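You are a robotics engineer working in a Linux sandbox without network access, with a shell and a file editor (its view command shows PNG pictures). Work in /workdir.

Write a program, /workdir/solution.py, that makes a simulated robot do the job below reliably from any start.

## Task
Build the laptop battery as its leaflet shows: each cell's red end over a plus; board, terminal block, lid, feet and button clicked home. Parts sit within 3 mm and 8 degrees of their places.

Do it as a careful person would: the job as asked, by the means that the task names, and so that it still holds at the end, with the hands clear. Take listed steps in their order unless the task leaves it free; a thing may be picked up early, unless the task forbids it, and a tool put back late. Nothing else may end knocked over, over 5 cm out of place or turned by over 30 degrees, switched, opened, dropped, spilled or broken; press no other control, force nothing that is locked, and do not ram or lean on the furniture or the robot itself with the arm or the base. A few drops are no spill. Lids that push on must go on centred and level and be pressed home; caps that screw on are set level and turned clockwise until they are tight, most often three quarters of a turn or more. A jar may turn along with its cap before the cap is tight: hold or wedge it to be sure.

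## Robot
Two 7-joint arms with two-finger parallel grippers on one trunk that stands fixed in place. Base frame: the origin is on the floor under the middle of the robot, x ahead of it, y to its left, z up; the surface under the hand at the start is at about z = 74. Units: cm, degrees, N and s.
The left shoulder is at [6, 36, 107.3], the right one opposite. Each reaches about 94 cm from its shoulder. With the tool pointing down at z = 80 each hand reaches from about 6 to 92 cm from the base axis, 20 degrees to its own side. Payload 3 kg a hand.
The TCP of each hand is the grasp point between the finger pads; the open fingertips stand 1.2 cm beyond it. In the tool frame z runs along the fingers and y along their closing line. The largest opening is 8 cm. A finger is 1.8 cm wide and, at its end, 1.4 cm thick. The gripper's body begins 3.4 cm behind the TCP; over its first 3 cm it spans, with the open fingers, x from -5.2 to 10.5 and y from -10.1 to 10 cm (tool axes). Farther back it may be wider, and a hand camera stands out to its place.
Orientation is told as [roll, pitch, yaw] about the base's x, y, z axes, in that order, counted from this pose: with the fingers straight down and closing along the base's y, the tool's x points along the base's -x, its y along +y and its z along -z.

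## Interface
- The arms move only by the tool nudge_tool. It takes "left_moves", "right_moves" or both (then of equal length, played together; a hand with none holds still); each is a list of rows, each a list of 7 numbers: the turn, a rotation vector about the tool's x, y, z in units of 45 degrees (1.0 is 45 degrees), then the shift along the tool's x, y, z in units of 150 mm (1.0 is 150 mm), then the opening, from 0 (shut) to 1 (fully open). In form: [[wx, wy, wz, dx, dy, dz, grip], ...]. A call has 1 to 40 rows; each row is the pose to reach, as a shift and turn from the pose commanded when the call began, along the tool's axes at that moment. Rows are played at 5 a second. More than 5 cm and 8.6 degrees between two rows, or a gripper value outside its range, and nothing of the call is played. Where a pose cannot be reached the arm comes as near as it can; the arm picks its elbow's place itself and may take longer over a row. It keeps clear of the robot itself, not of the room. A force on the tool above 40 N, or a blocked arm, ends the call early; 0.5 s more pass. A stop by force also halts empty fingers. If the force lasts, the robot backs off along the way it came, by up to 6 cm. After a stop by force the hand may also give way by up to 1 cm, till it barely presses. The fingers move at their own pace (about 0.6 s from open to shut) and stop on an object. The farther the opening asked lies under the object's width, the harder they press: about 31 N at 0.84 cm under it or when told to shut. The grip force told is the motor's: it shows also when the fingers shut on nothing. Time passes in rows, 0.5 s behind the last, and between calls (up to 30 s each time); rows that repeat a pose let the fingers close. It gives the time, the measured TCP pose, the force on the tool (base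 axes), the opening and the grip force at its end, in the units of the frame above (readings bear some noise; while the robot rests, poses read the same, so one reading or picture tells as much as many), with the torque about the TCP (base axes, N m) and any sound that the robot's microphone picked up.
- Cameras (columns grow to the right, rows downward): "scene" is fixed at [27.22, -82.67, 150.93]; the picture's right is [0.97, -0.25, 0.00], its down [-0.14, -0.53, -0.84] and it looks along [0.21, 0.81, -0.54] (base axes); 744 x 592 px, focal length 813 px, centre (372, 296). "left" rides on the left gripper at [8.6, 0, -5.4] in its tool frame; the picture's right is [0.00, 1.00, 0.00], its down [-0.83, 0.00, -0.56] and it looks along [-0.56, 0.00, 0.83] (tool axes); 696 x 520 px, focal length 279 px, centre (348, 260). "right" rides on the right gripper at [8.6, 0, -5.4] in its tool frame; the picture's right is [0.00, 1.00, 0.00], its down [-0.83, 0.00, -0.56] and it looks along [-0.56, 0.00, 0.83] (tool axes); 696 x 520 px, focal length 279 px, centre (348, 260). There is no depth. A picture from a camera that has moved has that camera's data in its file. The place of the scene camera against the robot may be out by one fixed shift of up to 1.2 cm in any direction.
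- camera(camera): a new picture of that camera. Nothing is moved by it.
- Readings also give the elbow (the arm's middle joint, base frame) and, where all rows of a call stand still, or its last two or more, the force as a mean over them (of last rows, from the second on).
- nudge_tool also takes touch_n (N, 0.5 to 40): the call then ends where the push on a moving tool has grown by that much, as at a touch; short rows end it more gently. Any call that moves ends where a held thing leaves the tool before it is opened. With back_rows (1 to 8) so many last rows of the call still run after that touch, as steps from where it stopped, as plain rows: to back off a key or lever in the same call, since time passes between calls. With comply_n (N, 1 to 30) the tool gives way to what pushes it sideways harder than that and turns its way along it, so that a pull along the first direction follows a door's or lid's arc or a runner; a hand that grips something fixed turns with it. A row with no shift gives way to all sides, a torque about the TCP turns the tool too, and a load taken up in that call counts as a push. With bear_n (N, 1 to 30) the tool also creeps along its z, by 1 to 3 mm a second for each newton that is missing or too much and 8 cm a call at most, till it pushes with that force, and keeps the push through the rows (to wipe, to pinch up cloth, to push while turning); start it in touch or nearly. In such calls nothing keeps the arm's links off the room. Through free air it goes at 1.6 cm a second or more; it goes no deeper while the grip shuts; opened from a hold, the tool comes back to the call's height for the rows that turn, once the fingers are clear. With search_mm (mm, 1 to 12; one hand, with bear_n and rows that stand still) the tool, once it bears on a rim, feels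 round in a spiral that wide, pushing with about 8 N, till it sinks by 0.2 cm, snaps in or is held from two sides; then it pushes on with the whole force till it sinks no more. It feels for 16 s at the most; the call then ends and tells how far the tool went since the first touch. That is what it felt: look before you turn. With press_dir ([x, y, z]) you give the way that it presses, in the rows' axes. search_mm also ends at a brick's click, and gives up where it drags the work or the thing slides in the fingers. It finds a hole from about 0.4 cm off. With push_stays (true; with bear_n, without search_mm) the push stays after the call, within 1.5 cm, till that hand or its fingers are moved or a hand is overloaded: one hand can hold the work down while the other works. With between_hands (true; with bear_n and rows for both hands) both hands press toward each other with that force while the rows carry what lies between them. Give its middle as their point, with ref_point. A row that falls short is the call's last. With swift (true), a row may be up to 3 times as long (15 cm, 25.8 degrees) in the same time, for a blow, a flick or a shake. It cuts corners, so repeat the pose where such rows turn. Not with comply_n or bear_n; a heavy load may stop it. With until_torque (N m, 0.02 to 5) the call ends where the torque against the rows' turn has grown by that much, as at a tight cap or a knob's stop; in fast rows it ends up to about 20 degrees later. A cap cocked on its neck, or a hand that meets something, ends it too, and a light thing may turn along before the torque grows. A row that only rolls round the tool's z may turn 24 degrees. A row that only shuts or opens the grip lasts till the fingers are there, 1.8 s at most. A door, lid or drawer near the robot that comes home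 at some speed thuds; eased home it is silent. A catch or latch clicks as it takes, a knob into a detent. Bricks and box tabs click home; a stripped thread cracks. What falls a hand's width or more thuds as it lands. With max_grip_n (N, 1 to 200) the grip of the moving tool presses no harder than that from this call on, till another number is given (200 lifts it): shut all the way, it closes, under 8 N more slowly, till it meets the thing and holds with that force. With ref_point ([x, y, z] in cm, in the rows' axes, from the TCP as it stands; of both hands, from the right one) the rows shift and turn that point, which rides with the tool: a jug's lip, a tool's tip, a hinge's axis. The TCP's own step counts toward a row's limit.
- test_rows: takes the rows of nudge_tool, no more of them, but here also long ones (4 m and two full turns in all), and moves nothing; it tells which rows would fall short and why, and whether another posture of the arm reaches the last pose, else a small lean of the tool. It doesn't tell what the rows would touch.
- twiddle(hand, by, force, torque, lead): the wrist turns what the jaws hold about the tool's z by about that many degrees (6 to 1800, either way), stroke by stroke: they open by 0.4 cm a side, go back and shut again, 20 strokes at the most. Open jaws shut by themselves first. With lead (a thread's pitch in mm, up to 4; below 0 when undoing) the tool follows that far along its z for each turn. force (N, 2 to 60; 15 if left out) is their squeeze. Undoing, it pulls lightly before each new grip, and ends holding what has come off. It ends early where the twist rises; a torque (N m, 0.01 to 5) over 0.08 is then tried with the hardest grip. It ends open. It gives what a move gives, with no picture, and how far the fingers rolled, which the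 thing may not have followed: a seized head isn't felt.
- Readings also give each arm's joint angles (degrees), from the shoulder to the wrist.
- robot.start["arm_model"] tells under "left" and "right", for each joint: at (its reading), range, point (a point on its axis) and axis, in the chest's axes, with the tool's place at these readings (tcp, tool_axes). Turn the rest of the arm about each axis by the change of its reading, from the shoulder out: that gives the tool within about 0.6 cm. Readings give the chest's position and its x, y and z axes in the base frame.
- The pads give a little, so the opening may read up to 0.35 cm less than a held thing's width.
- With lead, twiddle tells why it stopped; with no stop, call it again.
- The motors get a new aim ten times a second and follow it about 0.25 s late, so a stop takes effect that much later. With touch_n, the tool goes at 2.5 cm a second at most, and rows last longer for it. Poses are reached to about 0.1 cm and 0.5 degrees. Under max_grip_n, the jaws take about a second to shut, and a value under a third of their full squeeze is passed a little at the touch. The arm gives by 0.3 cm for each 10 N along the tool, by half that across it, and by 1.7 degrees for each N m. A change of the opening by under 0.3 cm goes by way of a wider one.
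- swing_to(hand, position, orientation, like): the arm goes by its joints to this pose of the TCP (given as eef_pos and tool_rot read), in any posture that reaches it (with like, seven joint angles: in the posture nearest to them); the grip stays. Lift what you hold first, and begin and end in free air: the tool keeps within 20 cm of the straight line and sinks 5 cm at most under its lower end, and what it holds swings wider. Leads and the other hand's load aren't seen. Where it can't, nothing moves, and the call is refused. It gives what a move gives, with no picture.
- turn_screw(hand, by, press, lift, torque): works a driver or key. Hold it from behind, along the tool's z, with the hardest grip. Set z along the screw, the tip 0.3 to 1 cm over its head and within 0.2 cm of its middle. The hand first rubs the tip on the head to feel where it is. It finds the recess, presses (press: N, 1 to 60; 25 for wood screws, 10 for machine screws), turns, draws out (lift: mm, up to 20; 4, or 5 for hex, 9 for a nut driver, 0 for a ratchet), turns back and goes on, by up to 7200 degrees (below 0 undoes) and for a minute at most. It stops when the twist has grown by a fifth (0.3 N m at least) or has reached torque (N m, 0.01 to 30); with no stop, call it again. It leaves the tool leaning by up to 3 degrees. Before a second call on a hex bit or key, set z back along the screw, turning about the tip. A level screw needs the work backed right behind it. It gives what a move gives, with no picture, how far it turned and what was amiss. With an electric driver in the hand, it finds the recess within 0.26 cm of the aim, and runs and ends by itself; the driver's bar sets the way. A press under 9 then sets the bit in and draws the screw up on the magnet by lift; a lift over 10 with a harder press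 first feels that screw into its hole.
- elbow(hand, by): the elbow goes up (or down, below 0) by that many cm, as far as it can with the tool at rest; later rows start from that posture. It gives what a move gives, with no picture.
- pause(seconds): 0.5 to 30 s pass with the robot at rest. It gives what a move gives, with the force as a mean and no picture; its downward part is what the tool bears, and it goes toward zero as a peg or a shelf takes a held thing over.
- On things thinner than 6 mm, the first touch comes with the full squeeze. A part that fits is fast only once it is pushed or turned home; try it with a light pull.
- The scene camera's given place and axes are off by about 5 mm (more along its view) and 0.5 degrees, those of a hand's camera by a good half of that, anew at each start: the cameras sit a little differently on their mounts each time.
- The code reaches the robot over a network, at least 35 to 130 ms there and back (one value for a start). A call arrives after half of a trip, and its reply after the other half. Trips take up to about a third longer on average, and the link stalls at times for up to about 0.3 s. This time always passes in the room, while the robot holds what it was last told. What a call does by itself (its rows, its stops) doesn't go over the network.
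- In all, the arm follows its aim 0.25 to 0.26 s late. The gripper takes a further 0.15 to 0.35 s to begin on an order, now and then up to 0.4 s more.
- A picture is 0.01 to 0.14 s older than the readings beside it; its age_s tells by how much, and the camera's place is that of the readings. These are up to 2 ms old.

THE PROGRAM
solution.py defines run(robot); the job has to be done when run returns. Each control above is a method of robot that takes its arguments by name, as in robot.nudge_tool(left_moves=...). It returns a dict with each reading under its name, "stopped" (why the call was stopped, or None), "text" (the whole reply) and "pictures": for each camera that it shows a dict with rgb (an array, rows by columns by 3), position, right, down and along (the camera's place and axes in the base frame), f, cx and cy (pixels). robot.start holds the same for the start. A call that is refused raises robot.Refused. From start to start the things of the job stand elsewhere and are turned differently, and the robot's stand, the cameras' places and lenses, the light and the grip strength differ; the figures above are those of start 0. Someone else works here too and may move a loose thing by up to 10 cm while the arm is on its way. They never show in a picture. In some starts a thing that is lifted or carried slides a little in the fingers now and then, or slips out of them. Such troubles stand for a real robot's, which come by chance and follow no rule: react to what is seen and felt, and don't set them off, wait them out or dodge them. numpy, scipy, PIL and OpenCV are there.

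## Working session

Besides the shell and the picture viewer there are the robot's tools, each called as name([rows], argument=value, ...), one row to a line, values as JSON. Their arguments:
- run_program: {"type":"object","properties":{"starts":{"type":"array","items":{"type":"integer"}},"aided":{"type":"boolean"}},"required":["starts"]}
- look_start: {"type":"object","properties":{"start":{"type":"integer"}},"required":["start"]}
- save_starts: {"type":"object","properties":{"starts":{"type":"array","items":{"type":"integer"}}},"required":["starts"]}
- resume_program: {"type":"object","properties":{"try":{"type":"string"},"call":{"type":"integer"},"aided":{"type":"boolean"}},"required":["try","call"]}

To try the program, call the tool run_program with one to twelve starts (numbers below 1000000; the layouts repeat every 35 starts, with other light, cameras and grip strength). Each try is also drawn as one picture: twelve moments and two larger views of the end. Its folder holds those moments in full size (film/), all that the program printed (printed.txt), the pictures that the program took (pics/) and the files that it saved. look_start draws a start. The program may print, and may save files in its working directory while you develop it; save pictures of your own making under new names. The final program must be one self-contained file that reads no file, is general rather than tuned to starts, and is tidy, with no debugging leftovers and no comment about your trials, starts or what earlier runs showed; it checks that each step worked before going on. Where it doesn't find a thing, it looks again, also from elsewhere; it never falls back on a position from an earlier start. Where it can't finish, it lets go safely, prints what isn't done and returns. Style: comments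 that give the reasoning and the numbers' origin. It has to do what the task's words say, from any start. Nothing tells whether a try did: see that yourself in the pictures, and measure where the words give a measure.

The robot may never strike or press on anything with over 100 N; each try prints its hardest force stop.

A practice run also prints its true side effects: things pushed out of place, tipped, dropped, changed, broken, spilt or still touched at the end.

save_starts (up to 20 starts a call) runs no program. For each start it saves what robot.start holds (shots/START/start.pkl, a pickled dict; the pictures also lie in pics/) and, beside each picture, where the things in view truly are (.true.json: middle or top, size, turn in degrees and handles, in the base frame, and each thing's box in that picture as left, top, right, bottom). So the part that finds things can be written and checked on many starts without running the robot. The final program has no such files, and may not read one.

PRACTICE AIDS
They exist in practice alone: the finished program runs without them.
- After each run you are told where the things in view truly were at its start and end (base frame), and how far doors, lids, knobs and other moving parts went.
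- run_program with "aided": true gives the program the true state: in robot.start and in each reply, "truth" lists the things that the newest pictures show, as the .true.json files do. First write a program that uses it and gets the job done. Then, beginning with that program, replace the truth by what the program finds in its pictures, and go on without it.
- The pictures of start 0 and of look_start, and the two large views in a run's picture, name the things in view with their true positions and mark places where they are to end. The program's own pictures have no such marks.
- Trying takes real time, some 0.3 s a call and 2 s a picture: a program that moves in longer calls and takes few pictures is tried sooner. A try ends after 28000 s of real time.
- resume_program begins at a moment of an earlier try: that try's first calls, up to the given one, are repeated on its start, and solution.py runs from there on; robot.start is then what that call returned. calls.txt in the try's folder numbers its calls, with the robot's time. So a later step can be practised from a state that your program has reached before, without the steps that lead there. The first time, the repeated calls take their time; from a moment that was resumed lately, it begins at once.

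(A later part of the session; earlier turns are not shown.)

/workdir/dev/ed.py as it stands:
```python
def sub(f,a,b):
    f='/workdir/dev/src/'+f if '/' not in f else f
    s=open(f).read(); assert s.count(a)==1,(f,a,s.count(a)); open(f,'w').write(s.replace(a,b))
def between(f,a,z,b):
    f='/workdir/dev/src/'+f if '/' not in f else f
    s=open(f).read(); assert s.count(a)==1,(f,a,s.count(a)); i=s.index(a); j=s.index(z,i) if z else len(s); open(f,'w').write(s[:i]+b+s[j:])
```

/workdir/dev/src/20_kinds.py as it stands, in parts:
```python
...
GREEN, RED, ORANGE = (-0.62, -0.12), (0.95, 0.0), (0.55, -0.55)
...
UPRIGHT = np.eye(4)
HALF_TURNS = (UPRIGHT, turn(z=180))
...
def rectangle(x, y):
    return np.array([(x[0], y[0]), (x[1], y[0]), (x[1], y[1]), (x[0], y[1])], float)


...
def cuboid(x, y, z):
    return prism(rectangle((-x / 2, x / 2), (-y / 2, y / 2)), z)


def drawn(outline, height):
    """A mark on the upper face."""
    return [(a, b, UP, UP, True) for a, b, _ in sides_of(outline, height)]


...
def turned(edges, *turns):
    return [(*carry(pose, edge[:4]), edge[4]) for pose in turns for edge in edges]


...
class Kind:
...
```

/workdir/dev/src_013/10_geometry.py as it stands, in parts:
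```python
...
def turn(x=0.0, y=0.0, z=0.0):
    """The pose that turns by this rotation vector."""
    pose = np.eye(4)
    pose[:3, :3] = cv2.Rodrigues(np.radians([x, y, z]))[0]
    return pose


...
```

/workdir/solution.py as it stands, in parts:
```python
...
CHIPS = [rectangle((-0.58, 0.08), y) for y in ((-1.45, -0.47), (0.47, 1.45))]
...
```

View /workdir/out/a.png

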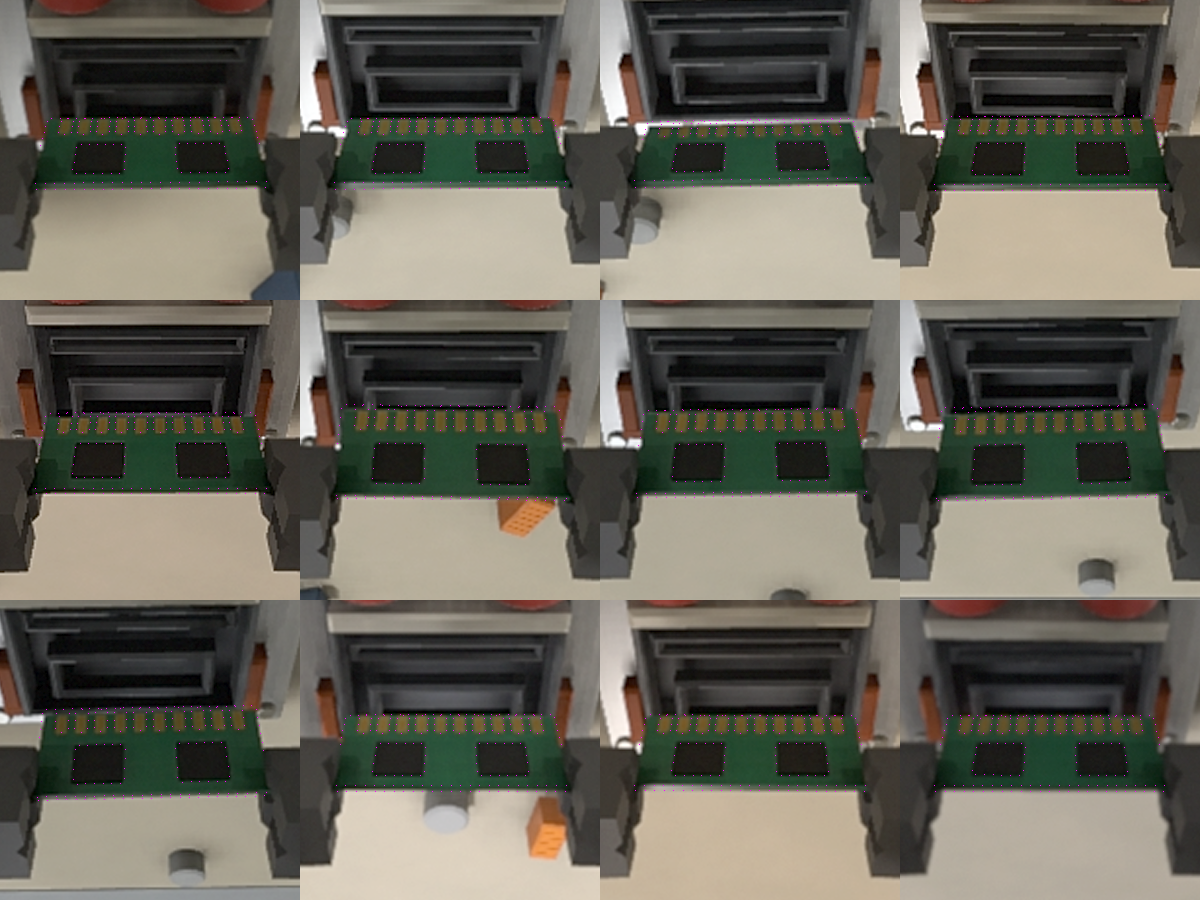

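```bash
cd /workdir && cat > /tmp/e.py <<'E'
exec(open('/workdir/dev/ed.py').read())
between('20_kinds.py','BOARD_PRINT = [','# Spans and top','''CHIPS = [rectangle((-0.67, 0.1), (y - 0.49, y + 0.49)) for y in (-0.99, 0.99)]
GOLD_FINGERS = [rectangle((0.38, 0.88), (y - 0.13, y + 0.13)) for y in np.linspace(-1.78, 1.78, 10)]
BOARD_PRINT = turned([edge for mark in CHIPS + GOLD_FINGERS for edge in drawn(mark, 0.08)],
                     *(twin @ turn(y=90) for twin in HALF_TURNS))
# Its dark lower edge is left out, as lines of the tray behind it pass for that.
BOARD_EDGES = [edge for edge in cuboid(0.16, 4.42, 1.8) + BOARD_PRINT if edge[0][2] + edge[1][2] > -1.6]
''')
between('20_kinds.py','BOARD = Kind(','BLOCK = Kind','''BOARD = Kind("board", (0.2, 4.4, 1.8), (GREEN,), BOARD_EDGES,
             (UPRIGHT, turn(y=90)), bite=0.75, tinted_at=(-0.8, 0.0, 0.8))
''')
E
python /tmp/e.py; OMP_NUM_THREADS=1 python dev/t_held.py board | awk '{print $1,$2,$8,$10,$11,$12,$13,$14}' | tr '\n' ';' ; echo; for k in block button foot; do OMP_NUM_THREADS=1 python dev/t_held.py $k | tail -13; done
```

```text
013:1 66 0 0.04 0.00 t -3 s0.59;013:11 56 1 0.03 0.05 t -2 s0.56;013:12 91 1 0.04 0.06 t -9 s0.52;013:13 71 2 0.05 0.04 t -4 s0.58;013:2 71 3 0.06 -0.02 t 1 s0.55;013:3 71 1 0.01 0.06 t -2 s0.55;013:5 72 0 0.03 0.01 t -2 s0.63;013:6 75 1 0.03 -0.06 t -2 s0.56;013:7 61 1 0.05 0.01 t -0 s0.64;013:9 69 1 0.06 -0.01 t -4 s0.49;016:21 66 2 0.00 -0.03 t -5 s0.58;016:5 64 1 0.06 0.04 t -1 s0.64;016:8 66 1 0.03 0.02 t -6 s0.52;017:10 66 1 0.02 0.01 t -6 s0.51;017:17 94 2 0.04 -0.01 t -0 s0.62;017:18 80 2 0.05 0.02 t -0 s0.60;017:19 64 8 -0.00 0.02 t 6 s0.60;017:20 67 9 0.03 0.05 t 7 s0.62;017:20 68 14 -0.01 -0.01 t 11 s0.55;017:22 69 9 -0.03 0.04 t 7 s0.60;017:25 84 2 -0.01 0.06 t -2 s0.53;017:29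 51 13 0.02 0.09 t-20 s0.61 |;017:31 79 7 -0.01 0.03 t-16 s0.60 |;017:31 80 3 0.02 -0.03 t-11 s0.56 |;017:31 81 2 0.01 -0.03 t-11 s0.55 |;017:34 72 0 0.01 0.04 t -7 s0.52;017:6 90 0 0.06 0.01 t -1 s0.56;017:8 74 5 -0.05 0.03 t -1 s0.48;
016:5 67 prior  0.00  0.08 true tilt  0  |  0.04  0.03 t  2 s0.80 |  0.08 -0.01 t  3 s0.83
017:10 69 prior  0.04  0.04 true tilt  1  |  0.05  0.01 t  2 s0.76 |  0.08 -0.01 t  3 s0.77
017:10 142 prior  0.12  0.02 true tilt  7  |  0.21 -0.02 t  3 s0.47 |  0.34 -0.13 t  4 s0.42
017:10 143 prior  0.10  0.04 true tilt  6  |  0.03  0.05 t  7 s0.45 |  0.02  0.06 t  7 s0.43
017:17 102 prior  0.01 -0.02 true tilt  0  |  0.02 -0.05 t  3 s0.77 |  0.03 -0.07 t  3 s0.81
017:18 83 prior -0.01  0.04 true tilt  1  |  0.02 -0.01 t  2 s0.77 |  0.06 -0.05 t  3 s0.78
017:19 67 prior  0.06  0.02 true tilt  1  |  0.09 -0.05 t -1 s0.70 |  0.17 -0.10 t  2 s0.76
017:22 72 prior  0.08  0.03 true tilt  0  |  0.10 -0.01 t  2 s0.75 |  0.13 -0.03 t  3 s0.79
017:25 87 prior  0.03  0.01 true tilt  0  |  0.08 -0.04 t  1 s0.76 |  0.14 -0.09 t  3 s0.80
017:29 54 prior -0.06  0.07 true tilt  1  | -0.01  0.06 t  3 s0.75 |  0.03  0.03 t  3 s0.80
017:34 75 prior  0.01  0.06 true tilt  0  | -0.00  0.01 t  2 s0.73 |  0.02 -0.01 t  2 s0.75
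017:6 93 prior  0.07  0.03 true tilt  0  |  0.06 -0.03 t  3 s0.77 |  0.11 -0.07 t  3 s0.77
017:8 82 prior  0.01  0.02 true tilt  0  | -0.03 -0.01 t  4 s0.65 | -0.02 -0.02 t  4 s0.68
013:3 86 prior  0.02  0.23 true tilt  1  |  0.05  0.26 t -0 s0.46 |  0.14 -0.04 t -3 s0.66
013:7 86 prior -0.01  0.12 true tilt  1  | -0.01  0.02 t -3 s0.67 |  0.08 -0.05 t -4 s0.62
013:9 94 prior -0.04  0.13 true tilt  1  |  0.01  0.00 t -5 s0.48 |  0.20 -0.14 t -5 s0.56
016:21 109 prior -0.07  0.12 true tilt  0  | -0.08  0.07 t  3 s0.69 | -0.05  0.05 t  3 s0.73
016:5 82 prior -0.03  0.12 true tilt  1  | -0.02 -0.00 t -2 s0.64 |  0.08 -0.07 t -3 s0.56
017:17 117 prior -0.06  0.13 true tilt  0  | -0.09  0.07 t  2 s0.74 | -0.05  0.04 t  2 s0.72
017:18 98 prior  0.03  0.19 true tilt  0  | -0.01  0.10 t -7 s0.56 |  0.16 -0.12 t -3 s0.51
017:19 82 prior -0.11  0.16 true tilt  1  | -0.14  0.15 t  1 s0.67 | -0.19  0.19 t  1 s0.65
017:22 87 prior -0.05  0.19 true tilt  0  | -0.10  0.13 t  2 s0.54 |  0.13 -0.06 t -3 s0.50
017:25 102 prior -0.00  0.11 true tilt  1  |  0.00  0.01 t -3 s0.68 |  0.07 -0.05 t -3 s0.67
017:34 90 prior  0.01  0.07 true tilt  0  |  0.01  0.06 t  0 s0.61 |  0.03  0.05 t  0 s0.60
017:6 113 prior -0.02  0.07 true tilt  1  | -0.00  0.06 t -6 s0.58 |  0.01  0.06 t -6 s0.57
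017:8 117 prior -0.03 -0.03 true tilt  0  |  0.02 -0.09 t -3 s0.62 |  0.12 -0.15 t -4 s0.51
017:18 95 prior  0.11 -0.00 true tilt  1  |  0.11 -0.00 t -0 s0.54 |  0.09  0.01 t -0 s0.56
017:19 76 prior  0.01  0.08 true tilt  1  | -0.02  0.07 t  0 s0.44 | -0.03  0.08 t -0 s0.43
017:19 79 prior -0.07  0.05 true tilt  2  | -0.02  0.08 t  1 s0.66 | -0.01  0.07 t  1 s0.66
017:22 81 prior  0.04 -0.03 true tilt  0  |  0.03 -0.01 t  0 s0.54 | -0.01  0.02 t  0 s0.53
017:22 84 prior  0.13  0.07 true tilt  0  |  0.08  0.05 t  1 s0.44 | -0.01  0.11 t  1 s0.46
017:25 96 prior -0.01  0.03 true tilt  0  |  0.01  0.05 t  1 s0.56 |  0.02  0.04 t  1 s0.56
017:25 99 prior  0.05  0.09 true tilt  4  |  0.06  0.08 t  0 s0.47 |  0.09  0.06 t  0 s0.47
017:34 84 prior  0.06  0.10 true tilt  1  |  0.06  0.09 t  0 s0.47 |  0.07  0.09 t  0 s0.45
017:34 87 prior  0.01  0.01 true tilt  0  |  0.01  0.04 t  0 s0.48 | -0.04  0.08 t  1 s0.49
017:6 107 prior  0.01  0.05 true tilt  0  | -0.02  0.08 t -1 s0.44 | -0.11  0.15 t  1 s0.45
017:6 110 prior  0.09 -0.07 true tilt  0  |  0.09 -0.03 t  0 s0.49 |  0.02  0.03 t  0 s0.48
017:8 111 prior  0.04  0.05 true tilt  1  |  0.03  0.07 t  1 s0.53 | -0.07  0.14 t  3 s0.53
017:8 114 prior  0.05  0.06 true tilt  0  |  0.03  0.09 t  0 s0.53 | -0.02  0.13 t  1 s0.54
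```

```bash
cd /workdir && wc -l dev/src/*.py && cat dev/src/10_geometry.py dev/src/20_kinds.py
```

```text
   116 dev/src/10_geometry.py
   181 dev/src/20_kinds.py
   212 dev/src/30_arm.py
   128 dev/src/40_views.py
    87 dev/src/50_tray.py
   144 dev/src/60_fitting.py
   137 dev/src/65_search.py
   246 dev/src/70_bench.py
   353 dev/src/80_planner.py
   173 dev/src/85_hand.py
   300 dev/src/90_job.py
  2077 total
import itertools
from dataclasses import dataclass, replace
from functools import cache, cached_property

import cv2
import numpy as np
from numpy.linalg import inv, norm
from scipy.optimize import least_squares
from scipy.spatial.transform import Rotation


class Setback(Exception):
    """A step did not work; the caller looks again and tries anew."""


# ---------------------------------------------------------------------------
# Geometry. Poses are 4 x 4 matrices; lengths are in cm, angles in degrees.
# ---------------------------------------------------------------------------

UP = np.array([0.0, 0.0, 1.0])


def shift(x=0.0, y=0.0, z=0.0):
    pose = np.eye(4)
    pose[:3, 3] = x, y, z
    return pose


def turn(x=0.0, y=0.0, z=0.0):
    """The pose that turns by this rotation vector."""
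    pose = np.eye(4)
    pose[:3, :3] = cv2.Rodrigues(np.radians([x, y, z]))[0]
    return pose


def nudged(pose, change):
    """The pose shifted by change[:3] and turned by change[3:], in its own axes."""
    return pose @ shift(*change[:3]) @ turn(*change[3:])


def difference(pose, other):
    """The change for which nudged(pose, change) gives other."""
    step = inv(pose) @ other
    return np.r_[step[:3, 3], Rotation.from_matrix(step[:3, :3]).as_rotvec(degrees=True)]


def place_of(pose):
    return pose[:3, 3]


def yaw_of(pose):
    return np.degrees(np.arctan2(pose[1, 0], pose[0, 0]))


def carry(pose, points):
    """Points given in the pose's frame, told in the outer frame."""
    return np.asarray(points, float) @ pose[:3, :3].T + pose[:3, 3]


def unit(vectors):
    return vectors / np.maximum(norm(vectors, axis=-1, keepdims=True), 1e-9)


def angle_between(a, b):
    return np.degrees(np.arctan2(norm(np.cross(a, b)), np.dot(a, b)))


def swing(a, b):
    """The shortest rotation vector that takes direction a to direction b."""
    return unit(np.cross(a, b)) * angle_between(a, b)


QUARTER_TURNS = (turn(), turn(x=90), turn(x=-90), turn(y=90), turn(y=-90), turn(y=180))


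def face_up(pose):
    """Which of the quarter turns brings the frame's z nearest to upright."""
    return int(np.argmax([(pose @ quarter)[2, 2] for quarter in QUARTER_TURNS]))


def levelled(pose):
    """The nearest pose that has an axis exactly upright."""
    place, top = place_of(pose), (pose @ QUARTER_TURNS[face_up(pose)])[:3, 2]
    return shift(*place) @ turn(*swing(top, UP)) @ shift(*-place) @ pose


def wrap(degrees):
    return (degrees + 180.0) % 360.0 - 180.0


def box(pose, x, y, z):
    """The box with these (low, high) spans in the pose's frame, as (middle pose, half sizes)."""
    spans = np.array([x, y, z], float)
    return pose @ shift(*spans.mean(1)), abs(spans[:, 1] - spans[:, 0]) / 2


def corners(solid):
    middle, half = solid
    return carry(middle, np.array(list(itertools.product((-1, 1), repeat=3))) * half)


def gaps(these, those):
    """Gap between each of these boxes and each of those (below 0: overlap), by separating axes."""
    a, half_a = (np.array(column) for column in zip(*these))
    b, half_b = (np.array(column) for column in zip(*those))
    relative = inv(a)[:, None] @ b[None]
    axes_b = relative[..., :3, :3].swapaxes(-1, -2)
    axes_a = np.broadcast_to(np.eye(3), axes_b.shape)
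    mixed = np.cross(axes_a[..., :, None, :], axes_b[..., None, :, :]).reshape(len(a), len(b), 9, 3)
    axes = unit(np.concatenate([axes_a, axes_b, mixed + 1e-7], axis=2))
    apart = abs(axes @ relative[..., :3, 3:])
    reach_a = abs(axes) @ half_a[:, None, :, None]
    reach_b = abs(axes @ relative[..., :3, :3]) @ half_b[None, :, :, None]
    return (apart - reach_a - reach_b).max(axis=(2, 3))


# ---------------------------------------------------------------------------
# What the things look like. Sizes and marks were measured in close pictures;
# each frame sits at the thing's middle, with z up as it is built in.
# ---------------------------------------------------------------------------

# Tints: log(red / green) and log(blue / green), counted from those of the table top.
GREEN, RED, ORANGE = (-0.62, -0.12), (0.95, 0.0), (0.55, -0.55)
BLUE, PALE_BLUE, GREY, WHITE = (-0.3, 0.4), (-0.18, 0.25), (-0.07, 0.13), (-0.04, 0.06)

UPRIGHT = np.eye(4)
HALF_TURNS = (UPRIGHT, turn(z=180))
ALL_HALF_TURNS = HALF_TURNS + (turn(x=180), turn(y=180))
FLIPS = (UPRIGHT, turn(x=180))
TOPPLED = (turn(y=90), turn(y=-90))


def rectangle(x, y):
    return np.array([(x[0], y[0]), (x[1], y[0]), (x[1], y[1]), (x[0], y[1])], float)


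def circle(radius):
    angles = np.linspace(0, 2 * np.pi, 32, endpoint=False)
    return radius * np.c_[np.cos(angles), np.sin(angles)]


def sides_of(outline, height):
    """Start, end and outward normal of each side of a counter-clockwise outline."""
    points = np.c_[outline, np.full(len(outline), height)]
    return [(a, b, unit(np.cross(b - a, UP))) for a, b in zip(points, np.roll(points, -1, 0))]


# An edge is (start, end, normal of one face, normal of the other, whether it shows as a line
# also where it is not part of the silhouette).
def prism(outline, height):
    sides = sides_of(outline, -height / 2)
    edges = [(a, b, out, -UP, True) for a, b, out in sides]
    edges += [(a, b, out, UP, True) for a, b, out in sides_of(outline, height / 2)]
    return edges + [(a, a + height * UP, out, sides[i - 1][2], len(outline) == 4)
                    for i, (a, _, out) in enumerate(sides)]


def cuboid(x, y, z):
    return prism(rectangle((-x / 2, x / 2), (-y / 2, y / 2)), z)


def drawn(outline, height):
    """A mark on the upper face."""
    return [(a, b, UP, UP, True) for a, b, _ in sides_of(outline, height)]


def band(outline, height):
    """A line around the sides."""
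    return [(a, b, out, out, True) for a, b, out in sides_of(outline, height)]


def turned(edges, *turns):
    return [(*carry(pose, edge[:4]), edge[4]) for pose in turns for edge in edges]


@dataclass(eq=False)
class Kind:
    name: str
    size: tuple
    tints: tuple
    edges: list                   # a little inside the size, as the corners are rounded
    postures: tuple = (UPRIGHT,)  # how it can rest, the usual way first
    twins: tuple = HALF_TURNS     # turns after which it fits its place just as well
    axis: int = None              # the axis of a round thing
    pinch: tuple = (1,)           # along which of its axes the fingers have room at its place
    bite: float = 0.0             # how far below its top the fingertips can reach there
    marked_face: int = 0          # 1 or -1 where only a mark on its top or bottom tells the two apart
    mark: float = 0.0             # the roughness halfway between a plain face and that one
    tinted_at: tuple = (-0.6, -0.2, 0.2, 0.6)  # shares of its half sizes where its tints are looked for

    @cached_property
    def half(self):
        return np.array(self.size) / 2

    @cached_property
    def dots(self):
        """Points along the edges: place, direction, the two faces' normals, whether always shown."""
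        spacing = 0.14 + max(self.size) / 120
        dots = []
        for a, b, one, other, line in self.edges:
            count = max(1, round(norm(b - a) / spacing))
            dots += [(a + (b - a) * (i + 0.5) / count, unit(b - a), (one, other), line)
                     for i in range(count)]
        return [np.array(column) for column in zip(*dots)]

    @cached_property
    def core(self):
        """Points well inside it, which any view sees in its tints."""
        return np.array(list(itertools.product(self.tinted_at, repeat=3))) * self.half

    def likeness(self, tones):
        """1 for its own tints, falling to 0; strong tints vary more with the light."""
        return np.max([np.exp(-0.5 * ((tones[..., 1:] - tint) ** 2).sum(-1)
                              / (0.05 + 0.3 * norm(tint)) ** 2) for tint in self.tints], axis=0)

    def extent(self, pose, direction=UP):
        """How far it reaches from its middle along this direction."""
        share = abs(direction @ pose[:3, :3]) * self.half
        if self.axis is None:
            return share.sum()
        return share[self.axis] + norm(np.delete(share, self.axis))


NICKEL = [(0.6, -2.25), (0.6, -1.15), (0.3, -1.15), (0.3, 1.15), (0.6, 1.15), (0.6, 2.25)]
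NICKEL = np.r_[NICKEL, np.negative(NICKEL)]
LID_TOP = 0.63
TRAY_RIM = 1.93        # the tray's frame lies on the table, under the middle pair of pluses
CHIPS = [rectangle((-0.67, 0.1), (y - 0.49, y + 0.49)) for y in (-0.99, 0.99)]
GOLD_FINGERS = [rectangle((0.38, 0.88), (y - 0.13, y + 0.13)) for y in np.linspace(-1.78, 1.78, 10)]
BOARD_PRINT = turned([edge for mark in CHIPS + GOLD_FINGERS for edge in drawn(mark, 0.08)],
                     *(twin @ turn(y=90) for twin in HALF_TURNS))
# Its dark lower edge is left out, as lines of the tray behind it pass for that.
BOARD_EDGES = [edge for edge in cuboid(0.16, 4.42, 1.8) + BOARD_PRINT if edge[0][2] + edge[1][2] > -1.6]
# Spans and top of the tray's floor, ribs, two sockets and walls, and of the jig's corners.
TRAY_BUILD = [((-13.6, 13.6), (-2.9, 2.9), 1.1), ((-13.6, 9.0), (-0.72, 0.72), 1.8),
              ((10.0, 10.7), (-2.5, 2.5), 1.7), ((11.66, 13.2), (-2.03, 2.03), 1.7),
              *(((-13.6, 13.6), (2.66 * side, 2.9 * side), TRAY_RIM) for side in (-1, 1)),
              *(((13.3 * end, 14.4 * end), (-3.6, 3.6), TRAY_RIM) for end in (-1, 1)),
              *(((11.6 * end, 14.4 * end), (2.9 * side, 3.6 * side), 1.8)
                for end in (-1, 1) for side in (-1, 1))]
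PLUSES = np.array([(x, y, 1.12) for x in (-7.2, 0.0, 7.2) for y in (-1.7, 1.7)])
PLUS = np.concatenate([carry(turn(z=yaw), [(0.6, -0.17, 0), (0.6, 0.17, 0), (0.17, 0.17, 0)])
                       for yaw in (0, 90, 180, 270)])

PLATE = Kind("contact plate", (0.48, 5.2, 1.86), (WHITE,),
             cuboid(0.44, 5.17, 1.8) + turned(drawn(NICKEL, 0.24), *TOPPLED),
             (UPRIGHT, turn(y=90)), ALL_HALF_TURNS, pinch=(0, 1), bite=0.85)
CELL = Kind("cell", (6.5, 1.8, 1.8), (GREEN, RED),
            turned(prism(circle(0.89), 6.38) + band(circle(0.89), 2.13), turn(y=90)),
            twins=(UPRIGHT,), axis=0, bite=1.3)
BOARD = Kind("board", (0.2, 4.4, 1.8), (GREEN,), BOARD_EDGES,
             (UPRIGHT, turn(y=90)), bite=0.75, tinted_at=(-0.8, 0.0, 0.8))
BLOCK = Kind("terminal block", (1.0, 3.6, 2.35), (BLUE,), cuboid(0.98, 3.56, 2.24),
             (UPRIGHT, turn(y=90), turn(x=90)), bite=1.1, marked_face=1, mark=0.1)
LID = Kind("lid", (27.2, 5.8, 1.26), (GREY,),
           cuboid(27.16, 5.78, 1.22) + drawn(rectangle((-3.22, 6.02), (-2.12, 2.12)), LID_TOP)
           + drawn(rectangle((-7.51, -4.89), (-0.82, 0.82)), 0.91)   # the button's socket
           + drawn(rectangle((-7.24, -5.16), (-0.54, 0.54)), 0.89)
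           + drawn(rectangle((11.84, 12.97), (-1.88, 1.88)), 0.6),   # the window
           twins=(UPRIGHT,), bite=1.0)
SOCKET_AT, SOCKET_LENGTH = (-6.2, 0.0, LID_TOP), 2.62
FOOT = Kind("foot", (1.6, 1.6, 0.95), (GREY,), prism(circle(0.79), 0.92),
            (UPRIGHT, turn(y=90)), tuple(turn(z=yaw) for yaw in range(0, 360, 45)),
            axis=2, pinch=(0, 1), bite=0.65, marked_face=-1, mark=0.05)
BUTTON = Kind("button", (2.0, 1.0, 1.26), (ORANGE,), cuboid(1.97, 0.98, 1.2),
              (UPRIGHT, turn(x=90), turn(y=90)), pinch=(1, 0), bite=0.7, marked_face=1, mark=0.02)
TRAY = Kind("tray", (27.2, 5.8, 2 * TRAY_RIM), (GREY,),
            drawn(rectangle((-13.56, 13.64), (-2.9, 2.9)), TRAY_RIM - 0.03)
            + drawn(rectangle((-13.29, 13.37), (-2.66, 2.66)), TRAY_RIM)
            + drawn(rectangle((11.66, 13.2), (-2.03, 2.03)), 1.68)   # the block's socket
            + [edge for plus in PLUSES for edge in drawn((PLUS + plus)[:, :2], plus[2])])
STAND = Kind("board stand", (20.0, 7.0, 0.5), (PALE_BLUE,), cuboid(19.9, 6.9, 0.5))
REST = Kind("cell rest", (8.4, 24.0, 0.4), (WHITE,), cuboid(8.4, 24.0, 0.4))
LEAFLET = Kind("leaflet", (42.0, 29.7, 0.3), (WHITE,), cuboid(42.0, 29.7, 0.3), (turn(x=60),))


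@dataclass(eq=False)
class Seat:
    """Where a part belongs, in the frame of what it is built into."""
    kind: Kind
    host: Kind
    place: tuple
    entry: float           # how high above its place it first meets its neighbours
    fall: float = 0.03     # from how high above it the part finds the rest of the way alone
    click: bool = False


# The leaflet's steps. A cell's frame has x towards its red end, and so towards its plus.
SEATS = [*(Seat(PLATE, TRAY, (x, 0, 2.03), 0.85) for x in (-12.97, -5.78, 1.4, 8.58)),
         *(Seat(CELL, TRAY, (x, y, 2.0), 1.9, 0.55) for x in (-9.4, -2.2, 5.0) for y in (1.67, -1.67)),
         Seat(BOARD, TRAY, (10.36, 0, 2.0), 0.75, 0.45, click=True),
         Seat(BLOCK, TRAY, (12.44, 0, 2.28), 0.75, click=True),
         Seat(LID, TRAY, (0.04, 0, 2.63), 1.5, click=True),
         *(Seat(FOOT, LID, (x, 0, LID_TOP + 0.48), 0.6, click=True) for x in (-10.8, 8.4)),
         Seat(BUTTON, LID, (-6.2, 0, LID_TOP + 0.63), 0.35, click=True)]
```

```bash
cd /workdir && cat dev/src/90_job.py
```

```text
# ---------------------------------------------------------------------------
# Building
# ---------------------------------------------------------------------------

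TOUCH = 4.0            # N; well above the force reading's noise of about 0.5 N
PRESS = 26.0           # N; more than the catches need
HARD_PRESS = 35.0      # N; just under the robot's own stop at 40 N
HOME = 0.25            # the task allows a part 0.3 cm
STEPS_PER_SEAT = 20    # finding, drawing out and standing up a fallen part can take eight


class Builder(Scout):
    def __init__(self, robot):
        super().__init__(robot)
        self.held_width = 0.0
        self.origin = None         # where the part in the hand was picked up
        self.target = None         # the pose of the tool that the step is heading for
        self.mishap = None         # where something went wrong that has not been looked into yet
        self.pressed = set()       # seats pressed in vain since the last pick
        self.catches = 0           # the count of catches that held before this part

    @property
    def clicked(self):
        return self.arm.catches > self.catches

    @property
    def holding(self):
        return self.held is not None and abs(self.arm.width - self.held_width) < min(0.3, 0.75 * self.held_width)

    def check_hold(self):
        if self.held and not self.holding:
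            raise Setback(f"the {self.held.kind.name} is not in the fingers")

    def head_for(self, tool):
        self.target = tool
        if not self.travel(self.planner.hover(tool, self.load(tool)), tool):
            raise Setback("there is no free way")
        self.check_hold()

    def approach(self, goal):
        if self.arm.move(goal, step=0.5, rest=1, touch_n=2 * TOUCH):
            self.check_hold()
            raise Setback("something is in the way")

    def lower(self, goal, beyond, force=TOUCH):
        """Go down to beyond the goal, or till the push is this hard; return the height left."""
        self.arm.move(shift(z=-beyond) @ goal, step=0.1, touch_n=force)
        self.check_hold()
        return self.arm.pose[2, 3] - goal[2, 3]

    def release(self, spare):
        self.arm.set_opening(self.arm.width + spare)
        self.held = self.target = None
        self.rise()

    def pick(self, part, grip):
        arm = self.arm
        tool = part.pose @ grip.tool
        above = shift(z=0.6 + part.kind.bite) @ tool
        self.approach(above)
        arm.settle(above, 0.08)
        thin = part.kind.extent(part.pose) < 0.3  # then the fingertips feel for what it lies on
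        if self.lower(tool, 0.2 if thin else 0.0, TOUCH / 2 if thin else TOUCH) > 0.3:
            raise Setback(f"the fingers met something beside the {part.kind.name}")
        arm.set_opening(0.0)
        self.bench.loose.remove(part)
        self.held, self.held_width = Part(part.kind, grip.pinched(inv(arm.pose) @ part.pose)), grip.width
        self.check_hold()
        self.held_width, self.origin = arm.width, part.pose
        self.pressed.clear()
        self.catches = arm.catches
        self.rise()

    def measure_held(self, view):
        """See how the part lies in the fingers now. Only a clearly better fit shows a big slide."""
        held = self.held
        pose = view.tool @ held.pose
        seen = fit(held.kind, pose, [view], held_slack(held.pose, 0.12, 1.5))
        slid = fit(held.kind, pose, [view], held_slack(held.pose, 0.36, 7.5), reaches=(24, 12, 8, 5))
        dbg('HELD', held.kind.name, place_of(inv(view.tool) @ seen.pose), difference(inv(held.pose), inv(seen.pose) @ view.tool), seen.support, 'wide', difference(inv(held.pose), inv(slid.pose) @ view.tool), slid.support)
        if slid.support > seen.support + 0.2:
            seen = slid
        if seen.support > LIKELY:
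            held.pose = inv(view.tool) @ seen.pose

    def measure_host(self, view, host):
        """See where the tray or the lid has got to within the jig's play."""
        bench = self.bench
        pose = bench.hosts[host]
        screens = [*self.load(view.tool), *(part.solid for part in bench.built.values() if host is TRAY)]
        seen = fit(host, pose, [view], lying_slack(host, pose, 0.06, 0.01, 0, 0.2), screens, (8, 5))
        if seen.support > LIKELY:
            bench.hosts[host] = seen.pose

    def insert(self, seat, twin):
        """Bring the held part down into its seat; return whether it went in."""
        arm, view = self.arm, self.look()
        self.measure_held(view)
        self.measure_host(view, seat.host)
        tool = self.bench.seat_pose(seat) @ twin @ inv(self.held.pose)
        tool = shift(z=self.planner.drop_at(seat, tool)) @ tool
        if not self.planner.airy(tool, arm.width, margin=0.0):
            raise Setback(f"the {seat.kind.name} has turned too far in the fingers")
        above = shift(z=seat.entry + 0.25) @ tool
        self.approach(above)
        arm.settle(above)
        left = self.lower(tool, 0.15)
        dbg('LOWERED', seat.kind.name, left, arm.catches)
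        if left > HOME and not self.clicked:  # it stands on a rim, so feel for the way in
            arm.play([arm.aim] * 8, bear_n=8, search_mm=3, press_dir=arm.downward)
            self.check_hold()
            left = arm.pose[2, 3] - tool[2, 3]
            dbg('SEARCHED', left, arm.catches)
        if left > HOME + 0.1 and not self.clicked:
            return False
        if seat.click and not self.clicked:
            self.lower(arm.aim, 1.8, PRESS)
            dbg('PRESSED', place_of(arm.pose) - place_of(tool), arm.catches)
            # Without a click and off the aim, it has sunk into a gap beside its socket.
            return self.clicked or norm((place_of(arm.pose) - place_of(tool))[:2]) < 0.2
        return True

    def press(self, seat, force):
        """Push on the part's top with the shut fingertips; return how far too high it stands."""
        pose = self.bench.seat_pose(seat)
        top = carry(pose, (0, 0, seat.kind.half[2] + TIP))
        tools = [tool_pose(top, yaw_of(pose) + yaw) for yaw in (0, 180, 90, -90)]
        tools[:2] = sorted(tools[:2], key=lambda tool: self.planner.effort(self.arm.aim, tool))
        tool = next((tool for tool in tools if self.planner.airy(tool, 0)), None)
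        if tool is None:
            raise Setback(f"the hand has no room over the {seat.kind.name}")
        self.arm.opening = 0.0
        self.head_for(tool)
        left = self.lower(tool, 0.4 + force / 25, force)  # the arm gives 0.3 cm for each 10 N
        dbg('FINGERTIP', seat.kind.name, left, self.arm.catches)
        self.target = None
        self.rise()
        return left

    def press_home(self, seat, pose):
        """Press the part down, and count it as built if the fingertips find it at its right height."""
        left = self.press(seat, PRESS if seat.click else TOUCH)
        if seat.click and not self.clicked:
            left = self.press(seat, HARD_PRESS)
        if abs(left) > HOME:
            self.pressed.add(seat)
            raise Setback(f"the {seat.kind.name} is not home")
        if seat.click and not self.clicked:
            print(f"The {seat.kind.name} is down at its place, but no click was heard.")
        self.bench.built[seat], self.catches = Part(seat.kind, pose), self.arm.catches
        if seat.kind is LID:
            self.bench.hosts[LID] = pose

    def build_in(self, seat, goal):
        twin = inv(self.bench.seat_pose(seat)) @ goal
        # The lid can rest on the tray, where it is easier to grip well than where it came from.
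        for _ in range(3):
            if self.insert(seat, twin) or seat.kind is LID:
                break
            self.rise()
        else:
            raise Setback(f"the {seat.kind.name} does not go in")
        self.release(0.45)
        part = Part(seat.kind, self.bench.seat_pose(seat) @ twin)
        if not self.bench.still_there(part, [self.look()], lean=1.0, up=0.1):
            raise Setback(f"the {seat.kind.name} is not seen in its place")
        self.press_home(seat, part.pose)

    def set_down(self, goal):
        self.lower(goal @ inv(self.held.pose), 0.3, TOUCH / 2)
        part = Part(self.held.kind, levelled(self.arm.pose @ self.held.pose))
        self.release(0.8)
        self.rise(2.0)
        self.examine(part)

    def draw_out(self, plan):
        arm = self.arm
        if abs(self.lower(plan.part.pose @ plan.grip.tool, 0.5)) > 0.4:
            raise Setback(f"the fingertips did not come down on the {plan.part.kind.name}")
        self.bench.loose.remove(plan.part)
        arm.move(plan.goal @ inv(plan.part.pose) @ arm.aim, step=0.5, bear_n=TOUCH, press_dir=arm.downward)
        self.target = None
        self.rise(2.0)
        self.examine(Part(plan.part.kind, plan.goal))

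    def plan(self, seat):
        """The easiest move towards filling this seat; what lies on the jig has to go first."""
        bench, planner = self.bench, self.planner
        in_the_way = list(filter(bench.on_jig, bench.loose))
        mine = [part for part in bench.loose if part.kind is seat.kind]
        ways = (planner.to_seat, planner.to_table, planner.drawn_out)
        for parts, way in itertools.product((in_the_way, mine), ways):
            plans = [way(part, seat, bench.things(but=[part])) for part in parts
                     if part in mine or way != planner.to_seat]
            if any(plans):
                return min(filter(None, plans), key=lambda plan: plan.cost)
        if planner.shunned:
            planner.shunned.clear()
            return self.plan(seat)
        raise Setback(f"there is no way to grip a {seat.kind.name}")

    def step(self, seat):
        """One move of a part: into this seat, or to where that becomes possible."""
        arm, bench = self.arm, self.bench
        mine = [part for part in bench.loose if part.kind is seat.kind]
        if not mine:
            return self.search(place_of(arm.pose))
        for part in mine:
            found = bench.seat_under(part)
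            if found and found[0] not in self.pressed:
                bench.loose.remove(part)
                return self.press_home(*found)
        plan = self.plan(seat)
        dbg('PLAN', plan.part.kind.name, bool(plan.seat), plan.cost, arm.coordinates(plan.part.pose @ plan.grip.tool), plan.grip.width)
        arm.opening = plan.grip.opening
        self.head_for(plan.part.pose @ plan.grip.tool)
        seen = bench.still_there(plan.part, [self.look()])
        if seen is None:
            bench.loose.remove(plan.part)
            raise Setback(f"the {plan.part.kind.name} is no longer where it was")
        plan.part.pose = seen.pose
        if plan.grip.closing is None:
            return self.draw_out(plan)
        self.pick(plan.part, plan.grip)
        self.head_for(plan.goal @ inv(self.held.pose))
        return self.build_in(seat, plan.goal) if plan.seat else self.set_down(plan.goal)

    def inspect(self):
        """Look along the battery; return whether all that was built in and can be seen still is."""
        bench, count = self.bench, len(self.bench.built)
        clicking = [seat for seat in bench.built if seat.click]
        if self.arm.catches < len(clicking):  # one of them has popped out again
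            for seat in filter(bench.uncovered, clicking):
                self.press(seat, PRESS)
        self.rise(2.0)
        bench.forget_moved([self.look_at(carry(bench.frame, (x, 0, 2)), 17 * UP) for x in (-9, 0, 9)])
        return len(bench.built) == count

    def let_go(self):
        """Put back what is in the hand; if that fails too, lower it till it touches and open there."""
        origin, self.origin = self.origin, None
        if self.holding and origin is not None:
            self.head_for(origin @ inv(self.held.pose))
            self.set_down(origin)
        elif self.held and self.arm.width > 0.15:
            self.arm.move(shift(z=-8) @ self.arm.aim, step=0.4, touch_n=TOUCH)
            self.release(1.0)
        self.held = None
        self.rise(3.0)

    def recover(self):
        if self.target is not None and (self.holding or not self.held):
            self.planner.shunned.append(self.target)
        self.target = None
        self.let_go()
        self.search(self.mishap)
        self.mishap = None

    def build(self):
        """Fill the seats in the leaflet's order, with a last look before the lid goes on and at the end."""
        bench, steps = self.bench, []
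        while True:
            seat = next((seat for seat in SEATS if seat not in bench.built), None)
            steps.append(seat)
            if steps.count(seat) > STEPS_PER_SEAT:
                return
            try:
                if self.mishap is not None:
                    self.recover()
                elif seat and (bench.covered or seat.kind is not LID):
                    self.step(seat)
                elif self.inspect():
                    bench.covered = True
                    if seat is None:
                        return
            except (Setback, self.robot.Refused) as trouble:
                print(f"Looking again, as {trouble}.")
                if self.mishap is None:
                    self.mishap = place_of(self.arm.pose)

    def withdraw(self):
        self.origin = None
        self.let_go()
        self.arm.opening = FULL_OPENING
        if not self.travel(self.arm.first_pose):
            self.travel(tool_pose(self.planner.hub + 6 * UP))


def run(robot):
    builder = Builder(robot)
    try:
        builder.explore()
        dbg('STOCK', ' '.join('%s %.2f' % (p.kind.name[-5:], p.score) for p in builder.bench.loose))
        builder.build()
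        builder.withdraw()
    except (Setback, robot.Refused) as trouble:
        print(f"Stopping, as {trouble}.")
    built = builder.bench.built if builder.bench else {}
    undone = [seat.kind.name for seat in SEATS if seat not in built]
    print(f"Not built in: {', '.join(undone)}." if undone else "The battery is built.")
```

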